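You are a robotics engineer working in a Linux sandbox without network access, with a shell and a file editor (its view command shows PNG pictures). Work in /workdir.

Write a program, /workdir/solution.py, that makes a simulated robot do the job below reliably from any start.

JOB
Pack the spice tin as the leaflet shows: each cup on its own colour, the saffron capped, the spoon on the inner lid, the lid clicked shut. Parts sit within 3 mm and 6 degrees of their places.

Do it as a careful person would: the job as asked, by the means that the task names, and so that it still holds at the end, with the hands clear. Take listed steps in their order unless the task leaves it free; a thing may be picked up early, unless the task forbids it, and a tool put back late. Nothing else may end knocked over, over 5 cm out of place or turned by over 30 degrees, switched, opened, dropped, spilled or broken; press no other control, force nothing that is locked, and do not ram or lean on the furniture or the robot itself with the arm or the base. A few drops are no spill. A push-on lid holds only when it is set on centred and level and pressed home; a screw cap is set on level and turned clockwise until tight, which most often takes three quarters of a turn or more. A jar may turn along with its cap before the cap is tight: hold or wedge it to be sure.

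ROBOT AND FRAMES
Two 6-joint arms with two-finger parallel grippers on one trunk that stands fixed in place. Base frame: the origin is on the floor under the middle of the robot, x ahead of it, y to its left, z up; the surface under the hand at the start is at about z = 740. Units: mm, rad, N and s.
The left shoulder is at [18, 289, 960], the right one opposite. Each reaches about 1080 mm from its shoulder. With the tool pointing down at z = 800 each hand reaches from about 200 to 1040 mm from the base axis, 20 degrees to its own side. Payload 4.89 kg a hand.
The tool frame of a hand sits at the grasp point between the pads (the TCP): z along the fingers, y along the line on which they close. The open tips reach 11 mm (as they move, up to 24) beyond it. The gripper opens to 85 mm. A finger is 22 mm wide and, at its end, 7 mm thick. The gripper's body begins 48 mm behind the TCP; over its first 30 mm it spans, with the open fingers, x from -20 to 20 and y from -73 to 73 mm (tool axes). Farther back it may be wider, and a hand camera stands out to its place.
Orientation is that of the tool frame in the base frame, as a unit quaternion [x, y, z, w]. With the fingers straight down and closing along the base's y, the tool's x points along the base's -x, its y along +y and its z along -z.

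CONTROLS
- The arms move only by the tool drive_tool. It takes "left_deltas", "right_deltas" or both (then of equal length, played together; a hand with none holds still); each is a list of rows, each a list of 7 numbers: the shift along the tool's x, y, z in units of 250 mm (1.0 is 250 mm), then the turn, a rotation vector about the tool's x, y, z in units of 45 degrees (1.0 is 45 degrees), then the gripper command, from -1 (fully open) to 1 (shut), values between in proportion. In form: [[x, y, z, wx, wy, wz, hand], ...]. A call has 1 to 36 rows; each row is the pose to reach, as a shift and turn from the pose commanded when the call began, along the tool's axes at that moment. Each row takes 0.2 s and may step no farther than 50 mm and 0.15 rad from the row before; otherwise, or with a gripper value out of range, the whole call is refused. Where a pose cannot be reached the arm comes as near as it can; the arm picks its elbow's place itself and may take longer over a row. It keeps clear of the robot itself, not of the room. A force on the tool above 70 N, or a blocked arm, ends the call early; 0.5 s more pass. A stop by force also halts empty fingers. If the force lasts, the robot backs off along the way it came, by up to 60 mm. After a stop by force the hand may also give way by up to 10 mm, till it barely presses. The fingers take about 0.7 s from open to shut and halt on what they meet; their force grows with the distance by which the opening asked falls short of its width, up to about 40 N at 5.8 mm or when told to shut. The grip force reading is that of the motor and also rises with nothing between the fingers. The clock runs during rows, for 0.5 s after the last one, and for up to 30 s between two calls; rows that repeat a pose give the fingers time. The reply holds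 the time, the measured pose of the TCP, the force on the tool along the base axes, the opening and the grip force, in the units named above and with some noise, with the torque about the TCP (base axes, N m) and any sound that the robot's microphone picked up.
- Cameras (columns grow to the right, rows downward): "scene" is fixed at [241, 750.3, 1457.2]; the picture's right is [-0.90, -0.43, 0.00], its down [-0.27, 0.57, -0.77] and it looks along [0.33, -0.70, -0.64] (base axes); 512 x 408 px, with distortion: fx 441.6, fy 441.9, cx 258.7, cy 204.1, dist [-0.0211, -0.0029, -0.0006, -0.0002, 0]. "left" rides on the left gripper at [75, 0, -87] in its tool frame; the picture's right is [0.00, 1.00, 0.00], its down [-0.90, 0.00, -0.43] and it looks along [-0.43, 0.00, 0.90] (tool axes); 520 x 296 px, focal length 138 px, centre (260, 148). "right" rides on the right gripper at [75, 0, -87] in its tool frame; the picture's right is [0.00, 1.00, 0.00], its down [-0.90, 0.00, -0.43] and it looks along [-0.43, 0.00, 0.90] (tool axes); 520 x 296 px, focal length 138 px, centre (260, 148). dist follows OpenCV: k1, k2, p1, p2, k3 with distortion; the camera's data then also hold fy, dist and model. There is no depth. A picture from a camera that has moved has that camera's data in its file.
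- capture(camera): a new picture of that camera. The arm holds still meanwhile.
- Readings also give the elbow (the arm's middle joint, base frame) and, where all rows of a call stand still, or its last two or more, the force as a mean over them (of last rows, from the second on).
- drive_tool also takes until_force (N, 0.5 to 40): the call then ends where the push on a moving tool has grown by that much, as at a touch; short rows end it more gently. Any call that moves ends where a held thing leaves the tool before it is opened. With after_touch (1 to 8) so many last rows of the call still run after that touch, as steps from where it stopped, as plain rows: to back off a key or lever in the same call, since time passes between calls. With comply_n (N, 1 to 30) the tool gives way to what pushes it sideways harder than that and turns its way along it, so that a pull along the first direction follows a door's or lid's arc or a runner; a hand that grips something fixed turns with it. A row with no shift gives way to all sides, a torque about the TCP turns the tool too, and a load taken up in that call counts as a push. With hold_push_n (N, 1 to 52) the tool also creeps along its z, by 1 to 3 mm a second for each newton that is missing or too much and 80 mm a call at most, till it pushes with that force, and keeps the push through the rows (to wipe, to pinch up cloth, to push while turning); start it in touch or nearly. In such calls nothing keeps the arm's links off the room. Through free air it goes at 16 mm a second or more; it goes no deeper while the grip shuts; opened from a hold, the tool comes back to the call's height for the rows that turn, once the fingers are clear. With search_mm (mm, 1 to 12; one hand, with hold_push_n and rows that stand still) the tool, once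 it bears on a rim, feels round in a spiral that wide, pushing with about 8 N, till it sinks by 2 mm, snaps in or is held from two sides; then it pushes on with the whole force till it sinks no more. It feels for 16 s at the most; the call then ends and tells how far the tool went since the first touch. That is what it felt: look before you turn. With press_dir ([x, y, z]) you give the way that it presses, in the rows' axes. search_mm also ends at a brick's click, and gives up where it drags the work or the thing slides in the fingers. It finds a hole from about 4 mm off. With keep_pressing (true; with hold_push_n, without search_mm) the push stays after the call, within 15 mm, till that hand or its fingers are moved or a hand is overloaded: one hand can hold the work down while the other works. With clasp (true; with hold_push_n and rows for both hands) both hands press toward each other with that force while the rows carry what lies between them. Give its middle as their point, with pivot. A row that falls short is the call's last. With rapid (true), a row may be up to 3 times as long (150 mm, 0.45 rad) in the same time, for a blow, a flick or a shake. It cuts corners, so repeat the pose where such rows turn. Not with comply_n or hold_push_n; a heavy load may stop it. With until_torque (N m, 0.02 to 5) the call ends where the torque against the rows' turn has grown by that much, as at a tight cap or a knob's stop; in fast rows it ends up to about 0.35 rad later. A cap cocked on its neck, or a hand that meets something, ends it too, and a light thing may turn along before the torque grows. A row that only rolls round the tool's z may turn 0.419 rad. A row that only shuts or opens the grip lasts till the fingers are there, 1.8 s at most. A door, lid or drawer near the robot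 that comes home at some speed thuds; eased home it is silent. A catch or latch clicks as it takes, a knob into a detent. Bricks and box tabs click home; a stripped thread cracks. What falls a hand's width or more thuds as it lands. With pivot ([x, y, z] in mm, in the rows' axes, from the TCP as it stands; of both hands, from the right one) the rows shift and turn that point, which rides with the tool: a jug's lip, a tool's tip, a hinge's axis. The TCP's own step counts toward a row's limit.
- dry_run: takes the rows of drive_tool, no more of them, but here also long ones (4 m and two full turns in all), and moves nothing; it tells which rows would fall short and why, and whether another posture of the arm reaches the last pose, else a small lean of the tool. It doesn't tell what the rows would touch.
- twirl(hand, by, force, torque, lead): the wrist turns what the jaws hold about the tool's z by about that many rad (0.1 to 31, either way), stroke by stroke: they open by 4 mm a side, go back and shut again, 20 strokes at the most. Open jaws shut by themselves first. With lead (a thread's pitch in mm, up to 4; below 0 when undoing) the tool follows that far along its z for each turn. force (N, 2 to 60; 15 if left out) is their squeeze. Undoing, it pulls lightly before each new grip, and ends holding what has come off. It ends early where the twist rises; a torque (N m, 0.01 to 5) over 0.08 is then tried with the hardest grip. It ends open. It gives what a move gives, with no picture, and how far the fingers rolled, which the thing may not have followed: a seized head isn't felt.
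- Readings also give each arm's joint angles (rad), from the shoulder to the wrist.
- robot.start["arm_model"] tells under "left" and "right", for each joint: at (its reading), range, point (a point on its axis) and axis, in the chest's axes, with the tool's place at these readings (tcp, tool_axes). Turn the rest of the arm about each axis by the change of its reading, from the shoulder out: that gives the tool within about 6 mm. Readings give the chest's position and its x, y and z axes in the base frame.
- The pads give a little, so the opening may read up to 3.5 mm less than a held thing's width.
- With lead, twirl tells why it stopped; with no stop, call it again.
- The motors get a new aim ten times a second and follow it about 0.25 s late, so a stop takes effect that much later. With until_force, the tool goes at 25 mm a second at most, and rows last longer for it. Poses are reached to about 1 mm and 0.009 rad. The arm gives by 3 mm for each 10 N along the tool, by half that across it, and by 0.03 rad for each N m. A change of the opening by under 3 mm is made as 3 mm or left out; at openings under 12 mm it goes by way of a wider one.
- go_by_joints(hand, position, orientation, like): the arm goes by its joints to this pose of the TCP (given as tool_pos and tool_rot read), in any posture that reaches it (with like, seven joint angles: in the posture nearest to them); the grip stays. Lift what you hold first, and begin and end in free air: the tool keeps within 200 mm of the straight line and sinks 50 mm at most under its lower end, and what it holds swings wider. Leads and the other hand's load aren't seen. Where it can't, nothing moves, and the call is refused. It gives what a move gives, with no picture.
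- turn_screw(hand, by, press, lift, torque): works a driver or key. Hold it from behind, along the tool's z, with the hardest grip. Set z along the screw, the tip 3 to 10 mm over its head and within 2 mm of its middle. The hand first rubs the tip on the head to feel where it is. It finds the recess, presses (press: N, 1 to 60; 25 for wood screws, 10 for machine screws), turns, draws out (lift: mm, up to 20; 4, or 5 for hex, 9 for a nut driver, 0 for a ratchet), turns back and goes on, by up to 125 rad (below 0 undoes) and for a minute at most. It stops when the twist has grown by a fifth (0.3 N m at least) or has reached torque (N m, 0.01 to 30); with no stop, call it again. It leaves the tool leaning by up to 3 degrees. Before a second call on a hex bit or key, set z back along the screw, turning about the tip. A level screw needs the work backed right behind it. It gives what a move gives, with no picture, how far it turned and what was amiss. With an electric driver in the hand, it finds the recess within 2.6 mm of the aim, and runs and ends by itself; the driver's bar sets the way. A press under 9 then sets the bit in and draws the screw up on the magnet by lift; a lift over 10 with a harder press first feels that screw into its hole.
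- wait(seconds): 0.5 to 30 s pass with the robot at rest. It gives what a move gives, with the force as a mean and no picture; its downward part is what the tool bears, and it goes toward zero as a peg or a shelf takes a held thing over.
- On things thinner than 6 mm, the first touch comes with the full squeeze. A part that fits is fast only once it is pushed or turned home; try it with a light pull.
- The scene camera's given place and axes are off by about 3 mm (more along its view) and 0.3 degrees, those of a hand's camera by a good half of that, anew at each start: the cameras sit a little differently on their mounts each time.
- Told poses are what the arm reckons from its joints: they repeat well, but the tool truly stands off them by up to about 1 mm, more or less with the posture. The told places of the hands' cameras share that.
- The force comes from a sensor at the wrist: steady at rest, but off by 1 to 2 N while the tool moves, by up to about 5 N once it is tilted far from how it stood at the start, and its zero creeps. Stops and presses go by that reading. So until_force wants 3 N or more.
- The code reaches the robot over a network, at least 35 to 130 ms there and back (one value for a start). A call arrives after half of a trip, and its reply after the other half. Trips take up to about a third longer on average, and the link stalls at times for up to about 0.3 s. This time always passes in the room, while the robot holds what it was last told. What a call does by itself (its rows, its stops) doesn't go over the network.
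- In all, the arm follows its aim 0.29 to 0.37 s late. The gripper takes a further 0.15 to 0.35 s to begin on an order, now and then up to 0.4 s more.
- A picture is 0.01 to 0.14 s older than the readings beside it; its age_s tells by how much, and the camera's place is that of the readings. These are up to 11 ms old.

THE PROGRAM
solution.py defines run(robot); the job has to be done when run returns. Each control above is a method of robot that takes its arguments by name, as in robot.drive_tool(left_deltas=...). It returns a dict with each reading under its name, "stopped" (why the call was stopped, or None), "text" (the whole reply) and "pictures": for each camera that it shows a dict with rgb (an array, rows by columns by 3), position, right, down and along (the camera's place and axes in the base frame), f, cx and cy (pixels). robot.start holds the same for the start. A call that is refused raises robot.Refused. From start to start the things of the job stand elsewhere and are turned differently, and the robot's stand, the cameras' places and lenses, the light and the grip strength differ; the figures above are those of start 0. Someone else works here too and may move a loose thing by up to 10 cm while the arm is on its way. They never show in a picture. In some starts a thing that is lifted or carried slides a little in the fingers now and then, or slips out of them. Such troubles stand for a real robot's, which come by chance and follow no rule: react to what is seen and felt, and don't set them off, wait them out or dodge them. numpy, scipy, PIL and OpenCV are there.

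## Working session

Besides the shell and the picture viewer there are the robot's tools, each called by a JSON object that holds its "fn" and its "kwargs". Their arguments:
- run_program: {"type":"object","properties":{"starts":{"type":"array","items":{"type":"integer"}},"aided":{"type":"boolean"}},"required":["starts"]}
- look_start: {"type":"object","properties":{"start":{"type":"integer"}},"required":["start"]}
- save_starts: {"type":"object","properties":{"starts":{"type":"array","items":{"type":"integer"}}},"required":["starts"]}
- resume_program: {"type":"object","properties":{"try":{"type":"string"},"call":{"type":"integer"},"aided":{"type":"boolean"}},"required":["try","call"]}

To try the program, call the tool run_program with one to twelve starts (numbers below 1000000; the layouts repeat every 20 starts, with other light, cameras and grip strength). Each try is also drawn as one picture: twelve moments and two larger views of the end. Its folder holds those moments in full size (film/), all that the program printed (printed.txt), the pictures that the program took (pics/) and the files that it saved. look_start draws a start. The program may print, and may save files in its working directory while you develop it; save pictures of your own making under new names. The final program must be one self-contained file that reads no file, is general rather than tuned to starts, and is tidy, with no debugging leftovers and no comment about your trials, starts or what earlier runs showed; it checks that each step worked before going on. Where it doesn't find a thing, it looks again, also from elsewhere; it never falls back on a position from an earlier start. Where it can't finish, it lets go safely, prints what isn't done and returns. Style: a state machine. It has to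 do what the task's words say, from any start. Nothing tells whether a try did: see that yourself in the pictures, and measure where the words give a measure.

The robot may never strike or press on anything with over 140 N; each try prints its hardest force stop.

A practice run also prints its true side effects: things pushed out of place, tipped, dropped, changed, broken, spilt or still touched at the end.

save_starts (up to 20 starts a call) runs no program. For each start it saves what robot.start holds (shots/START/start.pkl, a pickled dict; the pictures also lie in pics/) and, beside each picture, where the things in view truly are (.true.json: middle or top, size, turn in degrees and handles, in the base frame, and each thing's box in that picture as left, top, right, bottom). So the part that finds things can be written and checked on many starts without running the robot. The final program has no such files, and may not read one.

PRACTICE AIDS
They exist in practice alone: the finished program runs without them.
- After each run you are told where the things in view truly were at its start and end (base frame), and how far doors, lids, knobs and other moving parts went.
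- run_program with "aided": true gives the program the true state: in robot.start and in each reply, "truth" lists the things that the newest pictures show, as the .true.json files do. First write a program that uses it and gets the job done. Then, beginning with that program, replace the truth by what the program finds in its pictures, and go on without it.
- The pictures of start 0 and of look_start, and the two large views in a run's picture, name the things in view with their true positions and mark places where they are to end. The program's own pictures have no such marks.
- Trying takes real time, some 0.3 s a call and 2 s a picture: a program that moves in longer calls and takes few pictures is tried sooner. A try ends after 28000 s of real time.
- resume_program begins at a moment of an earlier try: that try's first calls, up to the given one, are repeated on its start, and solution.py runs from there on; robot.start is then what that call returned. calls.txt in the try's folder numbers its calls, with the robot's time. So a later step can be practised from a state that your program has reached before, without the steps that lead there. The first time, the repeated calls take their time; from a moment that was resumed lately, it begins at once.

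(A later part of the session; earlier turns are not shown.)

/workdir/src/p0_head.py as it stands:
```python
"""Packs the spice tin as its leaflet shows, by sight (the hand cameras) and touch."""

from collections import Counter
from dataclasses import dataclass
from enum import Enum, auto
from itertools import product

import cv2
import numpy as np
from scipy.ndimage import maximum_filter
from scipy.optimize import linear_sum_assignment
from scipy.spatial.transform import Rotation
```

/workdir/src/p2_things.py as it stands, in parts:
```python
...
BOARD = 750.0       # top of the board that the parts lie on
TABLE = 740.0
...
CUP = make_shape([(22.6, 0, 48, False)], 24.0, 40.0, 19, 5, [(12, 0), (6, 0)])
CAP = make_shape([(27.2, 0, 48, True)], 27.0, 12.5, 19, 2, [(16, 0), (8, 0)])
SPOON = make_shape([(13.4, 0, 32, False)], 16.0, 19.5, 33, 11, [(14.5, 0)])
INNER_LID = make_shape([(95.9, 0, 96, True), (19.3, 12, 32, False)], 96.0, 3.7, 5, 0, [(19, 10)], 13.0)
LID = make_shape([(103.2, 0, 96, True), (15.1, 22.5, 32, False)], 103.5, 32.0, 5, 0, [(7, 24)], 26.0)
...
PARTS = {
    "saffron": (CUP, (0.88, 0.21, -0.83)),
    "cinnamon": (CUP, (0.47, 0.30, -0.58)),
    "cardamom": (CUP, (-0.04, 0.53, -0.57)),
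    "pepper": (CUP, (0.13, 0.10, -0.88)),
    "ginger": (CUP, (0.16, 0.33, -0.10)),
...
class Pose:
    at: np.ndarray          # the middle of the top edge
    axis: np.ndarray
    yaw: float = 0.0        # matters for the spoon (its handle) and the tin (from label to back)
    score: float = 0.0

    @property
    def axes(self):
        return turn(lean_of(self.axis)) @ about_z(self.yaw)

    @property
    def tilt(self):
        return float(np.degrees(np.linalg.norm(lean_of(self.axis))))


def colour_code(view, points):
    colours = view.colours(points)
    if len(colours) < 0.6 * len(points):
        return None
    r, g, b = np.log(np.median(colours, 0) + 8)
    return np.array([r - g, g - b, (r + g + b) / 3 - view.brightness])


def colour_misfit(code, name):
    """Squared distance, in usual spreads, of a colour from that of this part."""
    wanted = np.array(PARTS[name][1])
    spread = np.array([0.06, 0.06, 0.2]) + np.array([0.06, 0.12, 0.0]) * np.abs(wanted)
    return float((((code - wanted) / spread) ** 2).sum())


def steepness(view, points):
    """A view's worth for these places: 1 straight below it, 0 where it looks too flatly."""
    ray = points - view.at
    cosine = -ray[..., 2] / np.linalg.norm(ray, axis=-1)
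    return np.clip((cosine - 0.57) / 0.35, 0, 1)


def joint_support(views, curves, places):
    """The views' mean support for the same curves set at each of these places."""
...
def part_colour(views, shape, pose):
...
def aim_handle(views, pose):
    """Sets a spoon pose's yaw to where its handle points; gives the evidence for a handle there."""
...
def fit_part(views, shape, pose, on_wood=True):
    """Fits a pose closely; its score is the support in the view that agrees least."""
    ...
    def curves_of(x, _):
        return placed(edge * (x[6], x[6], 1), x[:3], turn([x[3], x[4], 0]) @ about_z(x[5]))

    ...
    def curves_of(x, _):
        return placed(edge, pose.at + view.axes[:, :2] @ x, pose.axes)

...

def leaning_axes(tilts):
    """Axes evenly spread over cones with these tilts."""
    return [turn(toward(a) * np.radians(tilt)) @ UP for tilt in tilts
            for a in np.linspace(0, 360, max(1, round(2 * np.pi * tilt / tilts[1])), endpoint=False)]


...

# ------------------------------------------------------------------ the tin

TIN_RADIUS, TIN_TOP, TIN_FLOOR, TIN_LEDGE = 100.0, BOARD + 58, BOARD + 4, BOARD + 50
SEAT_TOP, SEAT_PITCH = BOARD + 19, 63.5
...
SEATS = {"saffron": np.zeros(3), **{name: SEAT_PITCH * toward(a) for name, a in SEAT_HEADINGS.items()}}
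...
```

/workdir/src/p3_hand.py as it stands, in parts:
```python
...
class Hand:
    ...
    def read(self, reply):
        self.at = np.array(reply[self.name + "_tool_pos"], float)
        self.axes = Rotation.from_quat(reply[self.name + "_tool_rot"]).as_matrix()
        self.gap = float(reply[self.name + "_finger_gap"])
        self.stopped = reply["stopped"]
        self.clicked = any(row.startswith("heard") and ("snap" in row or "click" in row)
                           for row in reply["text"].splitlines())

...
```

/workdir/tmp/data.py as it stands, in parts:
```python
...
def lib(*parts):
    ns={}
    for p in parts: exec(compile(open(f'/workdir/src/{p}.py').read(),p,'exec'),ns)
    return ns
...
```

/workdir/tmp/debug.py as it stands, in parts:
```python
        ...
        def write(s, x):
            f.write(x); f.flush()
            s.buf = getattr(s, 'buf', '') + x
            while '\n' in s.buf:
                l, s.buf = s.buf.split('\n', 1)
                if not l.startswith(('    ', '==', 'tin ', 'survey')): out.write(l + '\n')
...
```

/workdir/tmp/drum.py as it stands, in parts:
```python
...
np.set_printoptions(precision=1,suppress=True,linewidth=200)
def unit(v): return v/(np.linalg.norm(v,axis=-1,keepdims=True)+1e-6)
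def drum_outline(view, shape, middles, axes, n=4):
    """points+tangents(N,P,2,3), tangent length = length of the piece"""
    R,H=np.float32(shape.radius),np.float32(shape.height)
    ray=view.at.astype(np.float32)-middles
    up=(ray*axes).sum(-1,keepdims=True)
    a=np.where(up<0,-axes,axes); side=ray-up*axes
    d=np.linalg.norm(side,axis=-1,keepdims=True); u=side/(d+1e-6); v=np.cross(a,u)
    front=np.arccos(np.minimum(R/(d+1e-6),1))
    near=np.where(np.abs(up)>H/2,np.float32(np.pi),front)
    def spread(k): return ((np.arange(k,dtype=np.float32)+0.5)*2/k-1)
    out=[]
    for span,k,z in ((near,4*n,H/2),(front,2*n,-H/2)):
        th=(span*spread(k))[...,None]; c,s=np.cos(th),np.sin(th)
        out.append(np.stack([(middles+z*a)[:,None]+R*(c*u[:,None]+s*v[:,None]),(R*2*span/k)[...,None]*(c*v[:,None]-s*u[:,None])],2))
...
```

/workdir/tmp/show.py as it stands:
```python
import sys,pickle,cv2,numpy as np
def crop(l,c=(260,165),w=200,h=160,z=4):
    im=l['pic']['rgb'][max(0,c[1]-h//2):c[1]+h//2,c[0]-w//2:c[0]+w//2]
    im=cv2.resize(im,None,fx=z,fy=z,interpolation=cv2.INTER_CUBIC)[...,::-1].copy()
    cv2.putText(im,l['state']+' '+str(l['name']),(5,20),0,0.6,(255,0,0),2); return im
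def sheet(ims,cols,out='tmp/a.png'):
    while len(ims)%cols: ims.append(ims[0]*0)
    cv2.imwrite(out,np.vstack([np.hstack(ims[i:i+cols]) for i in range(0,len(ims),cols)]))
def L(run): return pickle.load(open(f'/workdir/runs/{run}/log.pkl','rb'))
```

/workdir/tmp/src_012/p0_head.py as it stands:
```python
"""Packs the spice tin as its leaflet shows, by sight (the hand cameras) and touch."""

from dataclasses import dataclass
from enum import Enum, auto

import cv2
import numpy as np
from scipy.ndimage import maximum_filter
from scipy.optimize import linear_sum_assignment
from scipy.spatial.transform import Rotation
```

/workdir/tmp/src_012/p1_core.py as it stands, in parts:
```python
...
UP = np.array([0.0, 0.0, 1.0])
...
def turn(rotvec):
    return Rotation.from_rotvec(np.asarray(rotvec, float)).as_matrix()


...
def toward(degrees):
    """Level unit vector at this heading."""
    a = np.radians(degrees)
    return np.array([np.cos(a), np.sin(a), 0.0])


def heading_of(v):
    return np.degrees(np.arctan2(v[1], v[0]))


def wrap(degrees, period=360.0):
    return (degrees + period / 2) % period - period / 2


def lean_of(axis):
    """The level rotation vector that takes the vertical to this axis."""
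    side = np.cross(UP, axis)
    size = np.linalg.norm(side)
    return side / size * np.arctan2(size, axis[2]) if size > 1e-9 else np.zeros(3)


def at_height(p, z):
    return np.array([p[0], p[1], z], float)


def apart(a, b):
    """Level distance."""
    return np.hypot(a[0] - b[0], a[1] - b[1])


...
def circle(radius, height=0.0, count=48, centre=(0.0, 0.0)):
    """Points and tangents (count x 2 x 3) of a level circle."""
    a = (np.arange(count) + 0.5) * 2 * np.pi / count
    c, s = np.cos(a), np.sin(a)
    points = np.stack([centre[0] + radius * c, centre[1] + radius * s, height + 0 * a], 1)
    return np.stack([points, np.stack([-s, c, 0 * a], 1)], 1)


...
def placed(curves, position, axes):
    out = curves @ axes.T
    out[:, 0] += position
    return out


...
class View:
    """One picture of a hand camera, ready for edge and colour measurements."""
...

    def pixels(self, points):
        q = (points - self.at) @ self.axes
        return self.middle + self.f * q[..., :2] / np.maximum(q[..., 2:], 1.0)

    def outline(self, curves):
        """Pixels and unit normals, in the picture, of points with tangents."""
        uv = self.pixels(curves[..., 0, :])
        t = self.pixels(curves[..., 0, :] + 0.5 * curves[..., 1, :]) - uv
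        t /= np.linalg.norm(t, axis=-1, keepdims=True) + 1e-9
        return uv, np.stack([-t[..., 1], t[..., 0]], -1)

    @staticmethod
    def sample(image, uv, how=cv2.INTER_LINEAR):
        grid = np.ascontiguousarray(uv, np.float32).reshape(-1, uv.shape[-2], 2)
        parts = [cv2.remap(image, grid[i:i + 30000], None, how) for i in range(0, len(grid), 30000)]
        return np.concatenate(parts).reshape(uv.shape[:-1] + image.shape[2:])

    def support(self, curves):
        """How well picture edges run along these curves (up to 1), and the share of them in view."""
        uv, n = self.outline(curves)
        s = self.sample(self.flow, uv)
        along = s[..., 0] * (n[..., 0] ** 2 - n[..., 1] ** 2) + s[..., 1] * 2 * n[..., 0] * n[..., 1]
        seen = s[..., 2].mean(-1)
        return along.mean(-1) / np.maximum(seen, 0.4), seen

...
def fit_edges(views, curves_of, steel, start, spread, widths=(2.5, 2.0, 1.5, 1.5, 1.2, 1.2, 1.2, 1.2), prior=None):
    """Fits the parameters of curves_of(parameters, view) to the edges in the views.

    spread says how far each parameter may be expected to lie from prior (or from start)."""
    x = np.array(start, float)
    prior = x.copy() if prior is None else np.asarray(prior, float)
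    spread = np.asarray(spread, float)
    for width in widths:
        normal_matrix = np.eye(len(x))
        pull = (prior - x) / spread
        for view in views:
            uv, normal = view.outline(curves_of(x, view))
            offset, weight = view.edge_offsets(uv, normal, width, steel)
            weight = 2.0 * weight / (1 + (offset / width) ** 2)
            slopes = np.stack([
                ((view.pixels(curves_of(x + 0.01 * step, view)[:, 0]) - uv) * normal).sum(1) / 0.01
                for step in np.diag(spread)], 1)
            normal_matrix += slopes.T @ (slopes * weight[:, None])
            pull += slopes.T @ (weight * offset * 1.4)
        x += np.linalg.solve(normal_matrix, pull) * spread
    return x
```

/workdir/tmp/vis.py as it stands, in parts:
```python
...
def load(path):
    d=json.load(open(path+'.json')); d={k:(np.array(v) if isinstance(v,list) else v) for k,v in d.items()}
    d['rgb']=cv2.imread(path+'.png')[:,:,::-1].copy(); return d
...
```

```bash
cd /workdir && cat > tmp/sp.py <<'E'
import sys,glob; sys.path.insert(0,'tmp')
from drum import *
for f in sorted(glob.glob('runs/015_*/log.pkl')):
    L=pickle.load(open(f,'rb'))
    for i,l in enumerate(L[:-3]):
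        if l['state']=='choose' and l['name']=='lid' and L[i-1]['state']!='choose' and 'spoon' in l['packed']:
            V=[View(x['pic'],85,x['mount']) for x in L[i:i+3]]; tin=L[i+3]['tin']
            g=Pose(at_height(tin[0]+l['packed']['inner lid'],822.5),UP,tin[1]-90); p=fit_part(V,SPOON,g,on_wood=False)
            print(f[5:16],i,l['hand'],p.at-g.at,'tilt %.1f dyaw %.1f sc %.2f'%(p.tilt,wrap(p.yaw-g.yaw),p.score),l['packed']['inner lid'],l['packed']['spoon'])
E
python3 tmp/sp.py
```

```text
015_start43 110 left [-0.1  0.6 -1.2] tilt 5.9 dyaw -1.0 sc 0.80 [-0.3 -0.8 -5. ] [-0.3  0.3 13.6]
015_start45 110 left [ 0.1 -1.4 -0.5] tilt 1.7 dyaw -0.6 sc 0.79 [ 0.4 -0.7 -5.6] [ 0.9 -1.9 13.4]
015_start46 110 left [ 0.4  1.  -0.6] tilt 1.9 dyaw -0.5 sc 0.83 [-0.2  0.3 -5. ] [ 0.1  1.6 14.4]
015_start48 110 left [1.  0.3 1.7] tilt 9.4 dyaw -1.5 sc 0.69 [-0.1 -0.4 -5.1] [ 1.1 -0.2 14.3]
015_start48 116 left [1.  0.3 1.1] tilt 9.1 dyaw -1.5 sc 0.64 [-0.1 -0.4 -5.1] [ 2.4 -0.7 14.5]
015_start48 122 left [ 0.8 -0.2  0.1] tilt 8.1 dyaw -1.0 sc 0.67 [-0.1 -0.4 -5.1] [ 2.  -0.7 14.6]
015_start48 128 left [ 0.9 -0.   0.4] tilt 8.0 dyaw -1.1 sc 0.67 [-0.1 -0.4 -5.1] [ 2.2 -1.  14.2]
015_start48 134 left [0.9 0.1 0.6] tilt 9.2 dyaw -1.2 sc 0.70 [-0.1 -0.4 -5.1] [ 2.4 -0.6 15.1]
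015_start48 140 left [0.8 0.2 1. ] tilt 8.7 dyaw -1.1 sc 0.67 [-0.1 -0.4 -5.1] [ 2.2 -0.5 14.3]
015_start48 146 left [1.1 0.  0.9] tilt 8.7 dyaw -1.4 sc 0.66 [-0.1 -0.4 -5.1] [ 2.3 -0.3 14.7]
015_start48 152 left [ 0.9 -0.1  0.2] tilt 8.0 dyaw -1.2 sc 0.69 [-0.1 -0.4 -5.1] [ 2.2 -0.8 14.7]
015_start49 118 left [-1.1  0.5 -0.5] tilt 5.4 dyaw -0.4 sc 0.86 [ 0.7 -0.6 -5. ] [-0.3  0.4 13.6]
015_start50 110 left [ 0.5 -1.3 -1.3] tilt 3.2 dyaw -1.4 sc 0.80 [ 0.2 -1.2 -4.9] [ 1.1 -2.1 13.7]
015_start51 118 left [-0.9  0.4 -0.6] tilt 1.9 dyaw 0.5 sc 0.73 [-0.3  0.2 -5.5] [-0.6  1.  14. ]
015_start52 110 left [ 0.8 -0.1  0.9] tilt 2.6 dyaw -0.3 sc 0.78 [-0.3 -0.2 -4.9] [ 0.7  0.8 15.1]
015_start55 110 left [0.3 1.7 0.5] tilt 2.9 dyaw -0.8 sc 0.86 [ 0.4 -0.6 -5. ] [ 1.   1.2 14.5]
```

```bash
cd /workdir && cp -r src tmp/src_015 && python3 - <<'E'
import re
def sub(f,a,b,n=1):
    s=open(f).read(); assert s.count(a)>=1,(f,a); open(f,'w').write(s.replace(a,b) if n==0 else s.replace(a,b,n))
f='src/p0_head.py'
sub(f,"from dataclasses import dataclass","from copy import copy\nfrom dataclasses import dataclass")
f='src/p1_core.py'
sub(f,'''def lean_of(axis):
    """The level rotation vector that takes the vertical to this axis."""
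    side = np.cross(UP, axis)
    size = np.linalg.norm(side)
    return side / size * np.arctan2(size, axis[2]) if size > 1e-9 else np.zeros(3)
''','''def unit(v):
    return v / (np.linalg.norm(v, axis=-1, keepdims=True) + 1e-9)


def lean_of(axis):
    """The level rotation vector that takes the vertical to this axis."""
    return toward(heading_of(axis) + 90) * np.arctan2(np.hypot(axis[0], axis[1]), axis[2])


def yaw_and_lean(axes):
    """Splits a rotation into a turn about the vertical and a lean that follows it."""
    lean = lean_of(axes[:, 2])
    return heading_of(turn(-lean) @ axes[:, 0]), lean
''')
sub(f,'''    def pixels(self, points):
        q = (points - self.at) @ self.axes
        return self.middle + self.f * q[..., :2] / np.maximum(q[..., 2:], 1.0)

    def outline(self, curves):
        """Pixels and unit normals, in the picture, of points with tangents."""
        uv = self.pixels(curves[..., 0, :])
        t = self.pixels(curves[..., 0, :] + 0.5 * curves[..., 1, :]) - uv
        t /= np.linalg.norm(t, axis=-1, keepdims=True) + 1e-9
        return uv, np.stack([-t[..., 1], t[..., 0]], -1)
''','''    def without(self, curves):
        """A copy in which the edges that run along these curves (a point for each mm) are wiped out."""
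        uv, n, _ = self.outline(curves)
        inside = self.sample(self.frame, uv[:, None])[:, 0] > 0.99
        (u, v), n = np.round(uv[inside]).astype(int).T, n[inside]
        known = np.zeros_like(self.flow)
        known[v, u, :2] = np.stack([n[:, 0] ** 2 - n[:, 1] ** 2, 2 * n[:, 0] * n[:, 1]], 1)
        known = 5 * cv2.GaussianBlur(known, (0, 0), 1.3)
        known /= np.maximum(np.linalg.norm(known, axis=-1, keepdims=True), 1)
        view = copy(self)
        view.flow = self.flow - np.maximum((self.flow * known).sum(-1, keepdims=True), 0) * known
        return view

    def blurred(self, width):
        view = copy(self)
        view.flow = cv2.GaussianBlur(self.flow, (0, 0), width)
        return view

    def pixels(self, points):
        at, axes, middle = (x.astype(points.dtype) for x in (self.at, self.axes, self.middle))
        q = (points - at) @ axes
        return middle + self.f * q[..., :2] / np.maximum(q[..., 2:], 1.0)

    def outline(self, curves):
        """Pixels, unit normals and the tangents' lengths, in the picture, of points with tangents."""
        uv = self.pixels(curves[..., 0, :])
        t = 10 * (self.pixels(curves[..., 0, :] + 0.1 * curves[..., 1, :]) - uv)
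        length = np.hypot(t[..., 0], t[..., 1]) + 1e-9
        return uv, np.stack([-t[..., 1] / length, t[..., 0] / length], -1), length
''')
sub(f,'''    def support(self, curves):
        """How well picture edges run along these curves (up to 1), and the share of them in view."""
        uv, n = self.outline(curves)
        s = self.sample(self.flow, uv)
''','''    def support(self, curves, by_length=False):
        """How well picture edges run along these curves (up to 1), and the share of them in view."""
        uv, n, length = self.outline(curves)
        s = self.sample(self.flow, uv)
        if by_length:
            s *= (length / length.mean(-1, keepdims=True))[..., None]
''')
sub(f,"uv, normal = view.outline(curves_of(x, view))","uv, normal, _ = view.outline(curves_of(x, view))")

f='src/p2_things.py'
s=open(f).read()
i=s.index('def leaning_axes'); j=s.index('# ------------------------------------------------------------------ the tin')
s=s[:i]+s[j:]
s=s.replace('''    @property
    def tilt(self):
        return float(np.degrees(np.linalg.norm(lean_of(self.axis))))
''','''    @property
    def tilt(self):
        return float(np.degrees(np.linalg.norm(lean_of(self.axis))))


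def middle_of(shape, pose):
    return pose.at - pose.axis * shape.height / 2


def rims_of(shape, pose):
    """Points round the top edge and the foot of a part."""
    rims = np.concatenate([circle(shape.radius, z, 24) for z in (0, -shape.height)])
    return placed(rims, pose.at, pose.axes)[:, 0]
''')
open(f,'w').write(s)
open('src/p2b_fallen.py','w').write('''# ------------------------------------------------------------------ parts that have fallen

# The edges of the empty tin, from the middle of its rim.
TIN_EDGES = np.concatenate(
    [circle(r, z - TIN_TOP, 700) for r, z in ((100, TIN_TOP), (97, TIN_TOP), (96, TIN_LEDGE), (97, TIN_FLOOR))]
    + [circle(r, z - TIN_TOP, 200, seat) for seat in SEATS.values()
       for r, z in ((26.3, SEAT_TOP), (25, TIN_FLOOR + 1), (27.5, TIN_FLOOR))])


def leaning_axes(tilts):
    """Axes evenly spread over cones with these tilts."""
    return [turn(toward(a) * np.radians(tilt)) @ UP for tilt in tilts
            for a in np.linspace(0, 360, max(1, round(2 * np.pi * tilt / tilts[1])), endpoint=False)]


def find_fallen_lid(views, name, middle):
    """Finds a lid that may lie at any height and lean on things near middle, or None."""
    shape = PARTS[name][0]
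    span = np.arange(-120, 121, 3.0)
    heights = np.arange(TABLE - 8, TIN_TOP + 40, 4.0) + shape.height
    grid = np.stack(np.meshgrid(middle[0] + span, middle[1] + span, heights, indexing="ij"), -1)
    places = grid.reshape(-1, 3)
    # The knob or ring changes least with the tilt, so it is looked for first.
    knob = shape.edge[~shape.steel]
    lift = knob[0, 0, 2]
    knob = placed(knob[::2], -lift * UP, np.eye(3))
    rough = np.max([joint_support(views, placed(knob, 0, turn(lean_of(axis))), places + lift * UP)
                    for axis in leaning_axes((0, 24))], 0)
    peaks = np.flatnonzero(rough == maximum_filter(rough.reshape(grid.shape[:3]), 5).ravel())
    axes = leaning_axes(np.arange(0, 46, 4))
    offers = []
    for at in places[peaks[np.argsort(-rough[peaks])[:40]]]:
        poses = [Pose(at + lift * (UP - axis), axis) for axis in axes]
        curves = np.array([placed(shape.edge, pose.at, pose.axes) for pose in poses])
        pose = poses[np.argmax(sum(np.prod(view.support(curves), 0) for view in views))]
        pose = fit_part(views, shape, pose, on_wood=False)
        code = part_colour(views, shape, pose)
        if code is not None:
            # Only views from several sides tell a height, so the best one is left out.
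            curves = placed(shape.edge, pose.at, pose.axes)
            support = [np.prod(view.support(curves)) * (steepness(view, pose.at) > 0) for view in views]
            pose.score = np.mean(np.sort(support)[:-1]) - 0.015 * colour_misfit(code, name)
            offers.append(pose)
    return max((pose for pose in offers if pose.score > 0.3), key=lambda pose: pose.score, default=None)


def drum_outline(view, shape, middles, axes, count):
    """What a view shows of a part's two rims and its sides; a tangent is as long as its piece of the outline."""
    radius, half = shape.radius, shape.height / 2
    ray = view.at.astype(middles.dtype) - middles
    along = (ray * axes).sum(1, keepdims=True)
    side = ray - along * axes
    distance = np.linalg.norm(side, axis=1, keepdims=True) + 1e-6
    w = np.where(along < 0, -axes, axes)[:, None]
    u = (side / distance)[:, None]
    v = np.cross(w, u)
    # The far rim shows only along the side that faces the camera; the near one all round, if its end is seen.
    facing = np.arccos(np.minimum(radius / distance, 1))[..., None]
    near = np.where(np.abs(along[..., None]) > half, np.pi, facing)

    def spread(n):
        return ((np.arange(n, dtype=middles.dtype) + 0.5) * 2 / n - 1)[:, None]

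    pieces = []
    for angle, n, z in ((near, 4 * count, half), (facing, 2 * count, -half)):
        c, s = np.cos(angle * spread(n)), np.sin(angle * spread(n))
        pieces.append((z * w + radius * (c * u + s * v), 2 * radius * angle / n * (c * v - s * u)))
    for angle in (facing, -facing):
        pieces.append((radius * (np.cos(angle) * u + np.sin(angle) * v) + half * spread(count) * w,
                       np.repeat(2 * half / count * w * (facing > 0), count, 1)))
    return np.concatenate([np.stack([middles[:, None] + points, tangents], 2) for points, tangents in pieces], 1)


def drum_support(views, shape, middles, axes, count):
    """The views' mean support for a part with these middles and axes."""
    middles, axes = middles.astype(np.float32), axes.astype(np.float32)
    total = weight = 0.0
    for view in views:
        support, seen = view.support(drum_outline(view, shape, middles, axes, count), by_length=True)
        worth = seen * np.minimum(3 * steepness(view, middles), 1)
        total, weight = total + worth * support, weight + worth
    return total / np.maximum(weight, 0.75 * len(views))


def could_rest(shape, middles, axes, tin, others):
    """Whether a part with these middles and axes would neither hover nor lie inside something."""
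    half, upright = shape.height / 2, np.minimum(np.abs(axes[:, 2]), 1)
    core, span = min(shape.radius, half) - 4, np.hypot(shape.radius, half)
    foot = middles[:, 2] - half * upright - shape.radius * np.sqrt(1 - upright ** 2)
    out = apart(middles.T, tin.at)
    free = foot > np.where(out < TIN_RADIUS, TIN_FLOOR, TABLE) - 3
    free &= (np.abs(out - TIN_RADIUS + 2) > core + 2) | (middles[:, 2] > TIN_TOP)
    ground = np.where(out < TIN_RADIUS + span, TIN_TOP, BOARD)
    for other, pose in others:
        offset = middles - middle_of(other, pose)
        along = offset @ pose.axis
        across = np.linalg.norm(offset - np.outer(along, pose.axis), axis=1)
        clearance = np.hypot(np.maximum(np.abs(along) - other.height / 2, 0), np.maximum(across - other.radius, 0))
        # Only the cap takes another part in.
        free &= (clearance > core) | (shape is CAP and other is CUP) & (along > 0)
        ground = np.maximum(ground, (clearance < span) * (rims_of(other, pose)[:, 2].max() + other.crown))
    return free & (foot < ground + 4)


def known_edges(view, tin, others):
    curves = [placed(TIN_EDGES, tin.at, tin.axes)]
    for shape, pose in others:
        curves.append(drum_outline(view, shape, middle_of(shape, pose)[None], pose.axis[None], 2 * int(shape.radius))[0])
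        if shape is CUP:
            curves.append(placed(circle(shape.radius - 1, -8, 200), pose.at, pose.axes))
    return np.concatenate(curves)


def hollowness(views, shape, at, axis):
    """Over 0 if the end of a part that faces along axis shows an inner wall, under 0 if it is plain."""
    evidence = 0.0
    for view, depth in product(views, (9, 12, 15)):
        inside = placed(circle(shape.radius - 2, -depth, 64), at, turn(lean_of(axis)))
        ray = view.at - inside[:, 0]
        through = inside[:, 0] + ray * (depth / np.maximum(ray @ axis, 1e-3))[:, None]
        shown = np.linalg.norm(through - at, axis=1) < shape.radius - 4
        if shown.any():
            support, seen = view.support(inside[shown])
            evidence += shown.mean() * seen * (support - 0.17)
    return evidence


def find_fallen(views, shape, middle, tin, others):
    """The likeliest pose, any way up, of a small part near middle. others are the known (shape, pose) round it."""
    new = [view.without(known_edges(view, tin, others)) for view in views]

    def rate(some_views, middles, axes, count):
        values, possible = np.full(len(middles), -1.0), could_rest(shape, middles, axes, tin, others)
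        if possible.any():
            values[possible] = drum_support(some_views, shape, middles[possible], axes[possible], count)
        return values

    span, heights = np.arange(-120, 121, 6.0), np.arange(TABLE, TIN_TOP + 8, 6.0) + shape.height / 2 + 4
    middles = np.stack(np.meshgrid(middle[0] + span, middle[1] + span, heights), -1).reshape(-1, 3)
    axes = np.array(leaning_axes((0, 23, 46, 68)) + [toward(a) for a in range(0, 180, 22)])
    coarse = [view.blurred(2.0) for view in new]
    values = np.array([rate(coarse, middles, np.tile(axis, (len(middles), 1)), 2) for axis in axes])
    axes, values = axes[values.argmax(0)], values.max(0)
    # Ever fewer of the best poses are varied by ever less, on ever sharper pictures.
    random = np.random.default_rng(0)
    for number, step, blur, count in ((1200, 2.5, 1.5, 3), (600, 2, 1, 3), (300, 1.5, 0.1, 4),
                                      (100, 0.8, 0.1, 6), (50, 0.4, 0.1, 8)):
        best = np.argsort(-values)[:number]
        middles, axes, values = middles[best], axes[best], np.full(number, -1.0)
        sharper = [view.blurred(blur) for view in new]
        for _ in range(50):
            tried = middles + random.normal(0, step, middles.shape), unit(axes + random.normal(0, step / 22, axes.shape))
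            gained = rate(sharper, *tried, count)
            better = gained > values
            middles[better], axes[better], values[better] = tried[0][better], tried[1][better], gained[better]
    values = (values + rate(views, middles, axes, 8)) / 2
    middle, axis = middles[values.argmax()], axes[values.argmax()]
    ends = [Pose(middle + way * shape.height / 2, way, score=values.max()) for way in (axis, -axis)]
    ends.sort(key=lambda end: hollowness(views, shape, end.at, end.axis))
    pose = ends[0] if shape is CAP else ends[1]
    if shape is SPOON:
        aim_handle(views, pose)
    return pose
''')
E
mv src/p2b_fallen.py src/p2z_fallen.py; ls src; python3 -c "
import glob; print(sorted(glob.glob('src/p*.py')))"
cat > tmp/t_drum.py <<'E'
import sys,pickle,time; sys.path.insert(0,'tmp')
import drum
from data import lib
globals().update(lib('p0_head','p1_core','p2_things','p2z_fallen'))
np.set_printoptions(precision=1,suppress=True,linewidth=200)
def views_of(c): return [View(l['pic'],l['gap'],l['mount']) for l in c['logs']]
TN={'cap':'small cup lid','spoon':'spice spoon'}
def true_axis(V,sh,t):
    c=np.array(t['centre'],float)
    a=np.array([turn(toward(x)*np.radians(t['tilt']))@UP for x in range(0,360,3)])
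    s=drum_support([v.blurred(0.7) for v in V],sh,np.tile(c,(len(a),1)),a,8); return c,a[s.argmax()],s.max()
def known(c,V):
    l=c['logs'][0]; tin=Pose(l['tin'][0],UP,l['tin'][1]); tr=c['truth']
    if l['state']!='locate': tin.at=at_height(tr['spice tin']['centre'],TIN_TOP)
    out=[(PARTS[n][0],Pose(tin.at+at,UP)) for n,at in l['packed'].items()]
    for n,(at,ax,yaw) in l['loose'].items():
        if n==c['name']: continue
        sh=PARTS[n][0]; t=tr.get(TN.get(n,n+' cup'))
        if t is not None and sh is not SPOON and (t['tilt']>36 or apart(at,t['centre'])>15):
            m,a,s=true_axis(V,sh,t); out.append((sh,Pose(m+a*sh.height/2,a)))
        else: out.append((sh,Pose(at,ax,yaw)))
    return tin,out
if __name__=='__main__':
    C=pickle.load(open('tmp/fall.pkl','rb'))
    sel=eval(sys.argv[1])
    for k in sel:
        c=C[k]; sh=PARTS[c['name']][0]
        if sh in (LID,INNER_LID): continue
        V=views_of(c); t0=time.time(); tin,others=known(c,V)
        p=find_fallen(V,sh,c['logs'][0]['at'],tin,others); m=middle_of(sh,p); t=c['t']; tc=np.array(t['centre'])
        if sh is SPOON: m=m+20*p.axes[:,0]
        ok=np.linalg.norm(m-tc)<7
        code=colour_code(max(V,key=lambda v:unit(v.at-p.at)@p.axis),placed(circle(10,0,12),p.at,p.axes)[:,0])
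        print(k,c['run'][4:],c['name'],c['logs'][0]['state'],'off %.0f r %.0f'%(apart(tc,c['logs'][0]['at']),apart(tc,tin.at)),'OK ' if ok else 'BAD','%.2f'%p.score,m-tc,'tilt %.0f/%d'%(p.tilt,t['tilt']),
              'hol %.2f %.2f'%(hollowness(V,sh,p.at,p.axis),hollowness(V,sh,p.at-p.axis*sh.height,-p.axis)),'yaw %.0f/%.0f'%(wrap(p.yaw),t['yaw']) if sh is SPOON else '','%.0fs'%(time.time()-t0),flush=True)
E
(OMP_NUM_THREADS=1 timeout 570 python3 tmp/t_drum.py "range(0,116,2)" > tmp/o1.txt 2>&1 &  OMP_NUM_THREADS=1 timeout 570 python3 tmp/t_drum.py "range(1,116,2)" > tmp/o2.txt 2>&1; wait); cat tmp/o1.txt tmp/o2.txt | sort -n
```

```text
p0_head.py
p1_core.py
p2_things.py
p2z_fallen.py
p3_hand.py
p4_job.py
['src/p0_head.py', 'src/p1_core.py', 'src/p2_things.py', 'src/p2z_fallen.py', 'src/p3_hand.py', 'src/p4_job.py']
0 start11 saffron locate off 2 r 2 BAD 0.59 [ 4.7 -4.   3.6] tilt 17/0 hol 1.63 0.00  7s
1 start11 saffron locate off 2 r 2 OK  0.62 [ 1.8 -1.9  0.3] tilt 8/0 hol 0.76 0.00  7s
2 start11 cinnamon locate off 123 r 60 OK  0.42 [-1.3  1.4 -1.5] tilt 115/62 hol 0.00 -0.08  6s
3 start11 cinnamon locate off 10 r 60 OK  0.48 [0.3 0.7 0.4] tilt 66/62 hol 0.04 0.00  6s
4 start11 cinnamon locate off 61 r 60 OK  0.46 [ 1.7  1.4 -1.3] tilt 64/62 hol 0.59 0.00  7s
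5 start11 cinnamon locate off 122 r 60 OK  0.47 [ 1.8  1.4 -0.8] tilt 117/62 hol 0.00 -0.17  6s
6 start11 cinnamon locate off 117 r 60 OK  0.47 [ 1.7  0.7 -1.1] tilt 116/62 hol 0.00 -0.10  6s
7 start11 cinnamon locate off 60 r 60 OK  0.44 [1.1 1.5 1. ] tilt 64/62 hol 0.07 0.00  6s
8 start11 cinnamon locate off 10 r 60 OK  0.47 [ 0.8  1.3 -1. ] tilt 64/62 hol 0.11 0.00  6s
9 start18 cap locate off 24 r 24 OK  0.45 [-0.1  1.1 -3.4] tilt 136/40 hol 0.00 0.52  7s
10 start18 cap locate off 2 r 24 BAD 0.51 [ 12.9  69.9 -18.1] tilt 179/40 hol 0.00 1.51  7s
11 start18 cardamom locate off 111 r 64 OK  0.50 [-1.   1.3 -1.9] tilt 89/85 hol 0.24 0.00  6s
12 start18 cardamom locate off 67 r 64 OK  0.53 [-0.6  0.7 -1.5] tilt 92/85 hol 0.00 -0.02  7s
13 start18 cardamom locate off 65 r 64 OK  0.52 [-0.2  0.  -0.8] tilt 93/85 hol 0.00 -0.00  7s
14 start6 cap locate off 108 r 164 OK  0.69 [-0.8  1.2  1.2] tilt 179/180 hol 0.00 0.67  7s
15 start6 cap locate off 2 r 164 OK  0.71 [-0.8  1.4 -0.4] tilt 173/180 hol 0.00 1.33  5s
16 start6 cap locate off 70 r 225 OK  0.80 [-1.2  2.4  2.4] tilt 178/180 hol 0.00 0.84  5s
17 start6 cap locate off 2 r 224 OK  0.79 [-0.2  0.5  1. ] tilt 170/180 hol 0.00 1.24  5s
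18 start6 cap locate off 1 r 164 OK  0.66 [-0.7  0.5  1.2] tilt 179/180 hol 0.00 1.22  6s
19 start6 cap locate off 1 r 164 OK  0.72 [-1.2  0.3  1.2] tilt 174/180 hol 0.00 1.40  5s
20 start47 cap locate off 108 r 153 OK  0.51 [-1.2  0.7  3.8] tilt 177/180 hol 0.00 0.43  7s
21 start47 cap locate off 122 r 153 OK  0.54 [-1.1 -0.6  2.9] tilt 176/180 hol 0.00 0.39  7s
22 start47 cap locate off 0 r 153 OK  0.64 [0.4 0.3 0.7] tilt 176/180 hol 0.00 1.16  6s
23 start47 cap locate off 2 r 161 OK  0.61 [-0.6 -0.2  0.7] tilt 179/180 hol 0.00 1.33  5s
24 start47 cap locate off 2 r 163 OK  0.63 [0.6 0.9 1.1] tilt 175/180 hol 0.00 1.20  6s
25 start48 spoon locate off 21 r 21 OK  0.75 [ 2.7  1.9 -0.1] tilt 6/0 hol 0.71 0.00 yaw -90/-90 6s
26 start48 spoon locate off 21 r 21 OK  0.74 [2.6 2.2 0.1] tilt 7/0 hol 0.66 0.00 yaw -90/-90 6s
27 start58 pepper locate off 31 r 61 OK  0.55 [ 0.3 -1.1 -0.3] tilt 96/84 hol 0.00 -0.05  6s
28 start58 pepper locate off 61 r 61 OK  0.57 [-0.  -0.3  2.4] tilt 85/84 hol 0.00 0.00  7s
29 start60 pepper near off 60 r 209 BAD 0.39 [ 36.5 -70.7   2.3] tilt 134/92 hol 0.00 -0.28  5s
30 start60 ginger far off 24 r 130 OK  0.47 [-0.8  1.8  1.3] tilt 93/90 hol 0.00 0.00  6s
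31 start60 ginger near off 1 r 130 OK  0.56 [-0.3  1.4 -1.3] tilt 92/90 hol 0.11 0.00  5s
32 start60 turmeric far off 27 r 132 OK  0.44 [-1.  -0.5  0. ] tilt 87/90 hol 0.00 0.00  6s
33 start60 turmeric near off 0 r 132 OK  0.54 [-0.6 -0.4 -0.5] tilt 89/90 hol 0.12 0.00  5s
36 start61 cinnamon far off 49 r 65 BAD 0.35 [135.8  -0.9 -14.7] tilt 120/105 hol 0.00 0.00  6s
37 start61 cinnamon near off 0 r 65 OK  0.45 [-0.2  0.1  0.6] tilt 106/105 hol 0.00 -0.02  6s
38 start61 cardamom far off 55 r 129 OK  0.38 [-1.9  0.4 -1.3] tilt 92/89 hol 0.29 0.00  6s
39 start61 cardamom near off 0 r 129 OK  0.60 [-1.4  0.7 -1.1] tilt 88/89 hol 0.30 0.00  5s
40 start61 pepper far off 17 r 120 OK  0.36 [-1.9  1.1 -1.1] tilt 90/90 hol 0.21 0.00  6s
41 start61 pepper near off 0 r 120 OK  0.42 [-0.8  0.1  1.1] tilt 93/90 hol 0.16 -0.02  6s
42 start61 ginger far off 31 r 141 OK  0.57 [-1.7  0.4 -0.6] tilt 91/90 hol 0.20 0.00  5s
43 start61 ginger near off 1 r 141 OK  0.64 [-2.  -0.3 -2.5] tilt 88/90 hol 0.13 0.11  5s
44 start61 turmeric far off 33 r 141 OK  0.52 [ 1.7  0.3 -0.8] tilt 93/90 hol 0.15 0.00  5s
45 start61 turmeric near off 1 r 141 OK  0.59 [ 1.   0.5 -0.5] tilt 91/90 hol 0.14 -0.20  5s
46 start61 sugar far off 31 r 138 OK  0.63 [-0.7 -2.  -2.6] tilt 91/90 hol 0.29 0.00  5s
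47 start61 sugar near off 0 r 138 OK  0.59 [-0.  -0.9 -2.6] tilt 87/90 hol 0.16 0.13  5s
50 start61 spoon far off 85 r 173 BAD 0.67 [  1.5   5.  -16.8] tilt 33/0 hol 0.50 0.00 yaw -87/-93 5s
51 start61 spoon near off 26 r 173 OK  0.73 [-0.9  0.6  1.8] tilt 8/0 hol 1.26 0.00 yaw -93/-93 5s
54 start62 pepper far off 25 r 65 OK  0.53 [-0.2  1.4  1.5] tilt 105/71 hol 0.00 -0.06  6s
55 start62 pepper near off 1 r 65 OK  0.52 [-1.3 -0.9  1.1] tilt 103/71 hol 0.00 -0.18  6s
56 start62 ginger far off 28 r 139 OK  0.53 [-0.1  0.9 -2. ] tilt 90/90 hol 0.17 0.00  5s
57 start62 ginger near off 0 r 139 OK  0.61 [-0.2  0.3 -0.6] tilt 91/90 hol 0.08 0.07  5s
58 start62 turmeric far off 33 r 143 OK  0.52 [ 1.1  0.4 -0.2] tilt 93/90 hol 0.22 0.00  5s
59 start62 turmeric near off 1 r 143 OK  0.55 [ 0.6  0.6 -0.3] tilt 89/90 hol 0.19 -0.06  5s
60 start62 sugar far off 27 r 139 OK  0.50 [ 0.7  1.3 -1.7] tilt 92/90 hol 0.14 0.00  5s
61 start62 sugar near off 1 r 139 OK  0.54 [ 0.8  1.7 -1. ] tilt 89/90 hol 0.11 0.09  5s
64 start62 spoon far off 17 r 110 OK  0.46 [ 0.8  2.4 -0.6] tilt 8/0 hol 1.09 0.00 yaw 162/161 5s
65 start62 spoon near off 19 r 110 OK  0.48 [0.2 1.  1.1] tilt 15/0 hol 0.19 0.00 yaw 165/161 5s
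68 start69 cap far off 16 r 78 BAD 0.41 [109.4 143.4 -14.3] tilt 116/122 hol 0.00 0.09  5s
69 start69 cap near off 1 r 78 OK  0.42 [-5.5 -0.1 -1.8] tilt 72/122 hol -0.36 0.00  6s
70 start69 cinnamon far off 31 r 58 OK  0.60 [ 1.6 -0.2  1.6] tilt 93/88 hol 0.36 0.00  5s
71 start69 cinnamon near off 0 r 58 OK  0.52 [1.  2.8 0.6] tilt 85/88 hol 0.17 0.00  5s
72 start69 cardamom far off 15 r 125 OK  0.46 [-0.5  0.3 -1.5] tilt 106/75 hol 0.00 -0.11  5s
73 start69 cardamom near off 1 r 125 OK  0.47 [ 0.8  0.3 -0.3] tilt 103/75 hol 0.00 -0.04  4s
74 start69 pepper far off 29 r 140 OK  0.50 [-1.2 -1.8  1.8] tilt 84/90 hol 0.01 0.00  5s
75 start69 pepper near off 0 r 140 OK  0.54 [-1.  -0.7  0.7] tilt 87/90 hol 0.15 0.00  4s
76 start69 ginger far off 33 r 139 OK  0.47 [ 1.8 -3.8  1.9] tilt 78/90 hol 0.16 0.00  4s
77 start69 ginger near off 1 r 139 OK  0.53 [ 1.2 -0.8 -0.2] tilt 88/90 hol 0.09 0.00  4s
78 start69 turmeric far off 33 r 143 OK  0.45 [0.6 0.7 0.1] tilt 93/90 hol 0.15 0.00  4s
79 start69 turmeric near off 1 r 143 OK  0.52 [ 1.3 -0.1 -0.6] tilt 88/90 hol 0.12 0.11  4s
80 start69 sugar far off 30 r 141 OK  0.45 [1.2 0.3 1.3] tilt 94/90 hol 0.10 0.00  4s
81 start69 sugar near off 1 r 141 OK  0.54 [ 1.1  0.1 -0.2] tilt 91/90 hol 0.10 0.07  4s
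86 start72 cinnamon far off 29 r 64 OK  0.46 [ 0.6 -0.3  0.2] tilt 81/82 hol 0.08 0.00  5s
87 start72 cinnamon near off 1 r 64 OK  0.51 [ 0.9  0.1 -1. ] tilt 82/82 hol 0.07 0.00  5s
88 start72 cardamom far off 29 r 141 OK  0.56 [ 0.5  0.9 -0.7] tilt 88/90 hol 0.26 0.00  5s
89 start72 cardamom near off 1 r 141 OK  0.60 [-0.8  1.7 -0.7] tilt 91/90 hol 0.12 0.08  5s
90 start72 pepper far off 28 r 140 OK  0.47 [-0.7 -0.7  0.9] tilt 88/90 hol 0.00 0.00  5s
91 start72 pepper near off 1 r 140 OK  0.48 [-0.9  0.1 -0.2] tilt 89/90 hol 0.06 0.00  5s
92 start72 ginger far off 29 r 137 OK  0.56 [-0.2 -0.4  0.2] tilt 93/90 hol 0.13 0.00  5s
93 start72 ginger near off 1 r 137 OK  0.57 [-0.4  0.3 -0.5] tilt 88/90 hol 0.26 0.06  5s
94 start72 turmeric far off 22 r 126 OK  0.45 [ 0.6 -0.   0.7] tilt 87/90 hol 0.00 0.00  4s
95 start72 turmeric near off 0 r 126 OK  0.59 [-0.   0.3 -0.5] tilt 87/90 hol 0.27 0.00  5s
96 start72 sugar far off 25 r 137 OK  0.48 [2.2 4.7 1.8] tilt 80/90 hol 0.24 0.00  5s
97 start72 sugar near off 1 r 137 OK  0.53 [ 0.2  2.2 -0.3] tilt 88/90 hol 0.25 0.00  4s
102 start77 pepper far off 48 r 60 OK  0.52 [0.9 0.1 0.5] tilt 114/63 hol 0.00 -0.19  5s
103 start77 pepper near off 0 r 60 OK  0.50 [ 0.2  0.2 -0.3] tilt 66/63 hol 0.11 0.00  5s
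104 start77 ginger far off 27 r 130 OK  0.56 [ 1.4 -1.1  1.4] tilt 96/90 hol 0.15 0.00  5s
105 start77 ginger near off 0 r 130 OK  0.57 [-0.5 -0.3 -0.5] tilt 89/90 hol 0.31 0.00  5s
106 start77 turmeric far off 23 r 127 OK  0.40 [-0.2  0.5 -0.9] tilt 92/90 hol 0.27 0.00  5s
107 start77 turmeric near off 0 r 127 OK  0.52 [-0.2  0.3  0.7] tilt 90/90 hol 0.45 0.00  5s
108 start77 sugar far off 31 r 140 OK  0.55 [-0.7  1.   0.4] tilt 91/90 hol 0.22 0.00  4s
109 start77 sugar near off 0 r 140 OK  0.60 [-0.4  1.2 -1.5] tilt 91/90 hol 0.13 0.10  5s
112 start77 spoon far off 24 r 135 BAD 0.50 [ 79.5 -84.5  -3.9] tilt 112/42 hol 0.00 0.00 yaw 90/57 4s
113 start77 spoon near off 20 r 135 BAD 0.44 [  78.5 -101.9   -2.9] tilt 120/42 hol 0.00 0.00 yaw 87/57 4s
```

```bash
cd /workdir && cat > tmp/s3.py <<'E'
import sys; sys.path.insert(0,'tmp')
from t_drum import *
from show import sheet
C=pickle.load(open(sys.argv[2] if len(sys.argv)>2 else 'tmp/fall.pkl','rb'))
def cr(v,at,r=54,z=3):
    u=v.pixels(np.array(at,float)); M=np.array([[z,0,r*z-z*u[0]],[0,z,r*z-z*u[1]]]); return cv2.warpAffine(v.rgb,M,(2*r*z,2*r*z),flags=cv2.INTER_CUBIC).clip(0,255).astype(np.uint8)[...,::-1].copy()
ims=[]
for k in eval(sys.argv[1]):
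    V=views_of(C[k])
    for v in V: ims.append(cr(v,C[k]['t']['centre'])); cv2.putText(ims[-1],str(k),(5,20),0,0.6,(255,0,0),2)
sheet(ims,len(V) if len(V)>3 else 3)
E
python3 tmp/s3.py "[113,10,29,55]"
```

```text
(no output)
```

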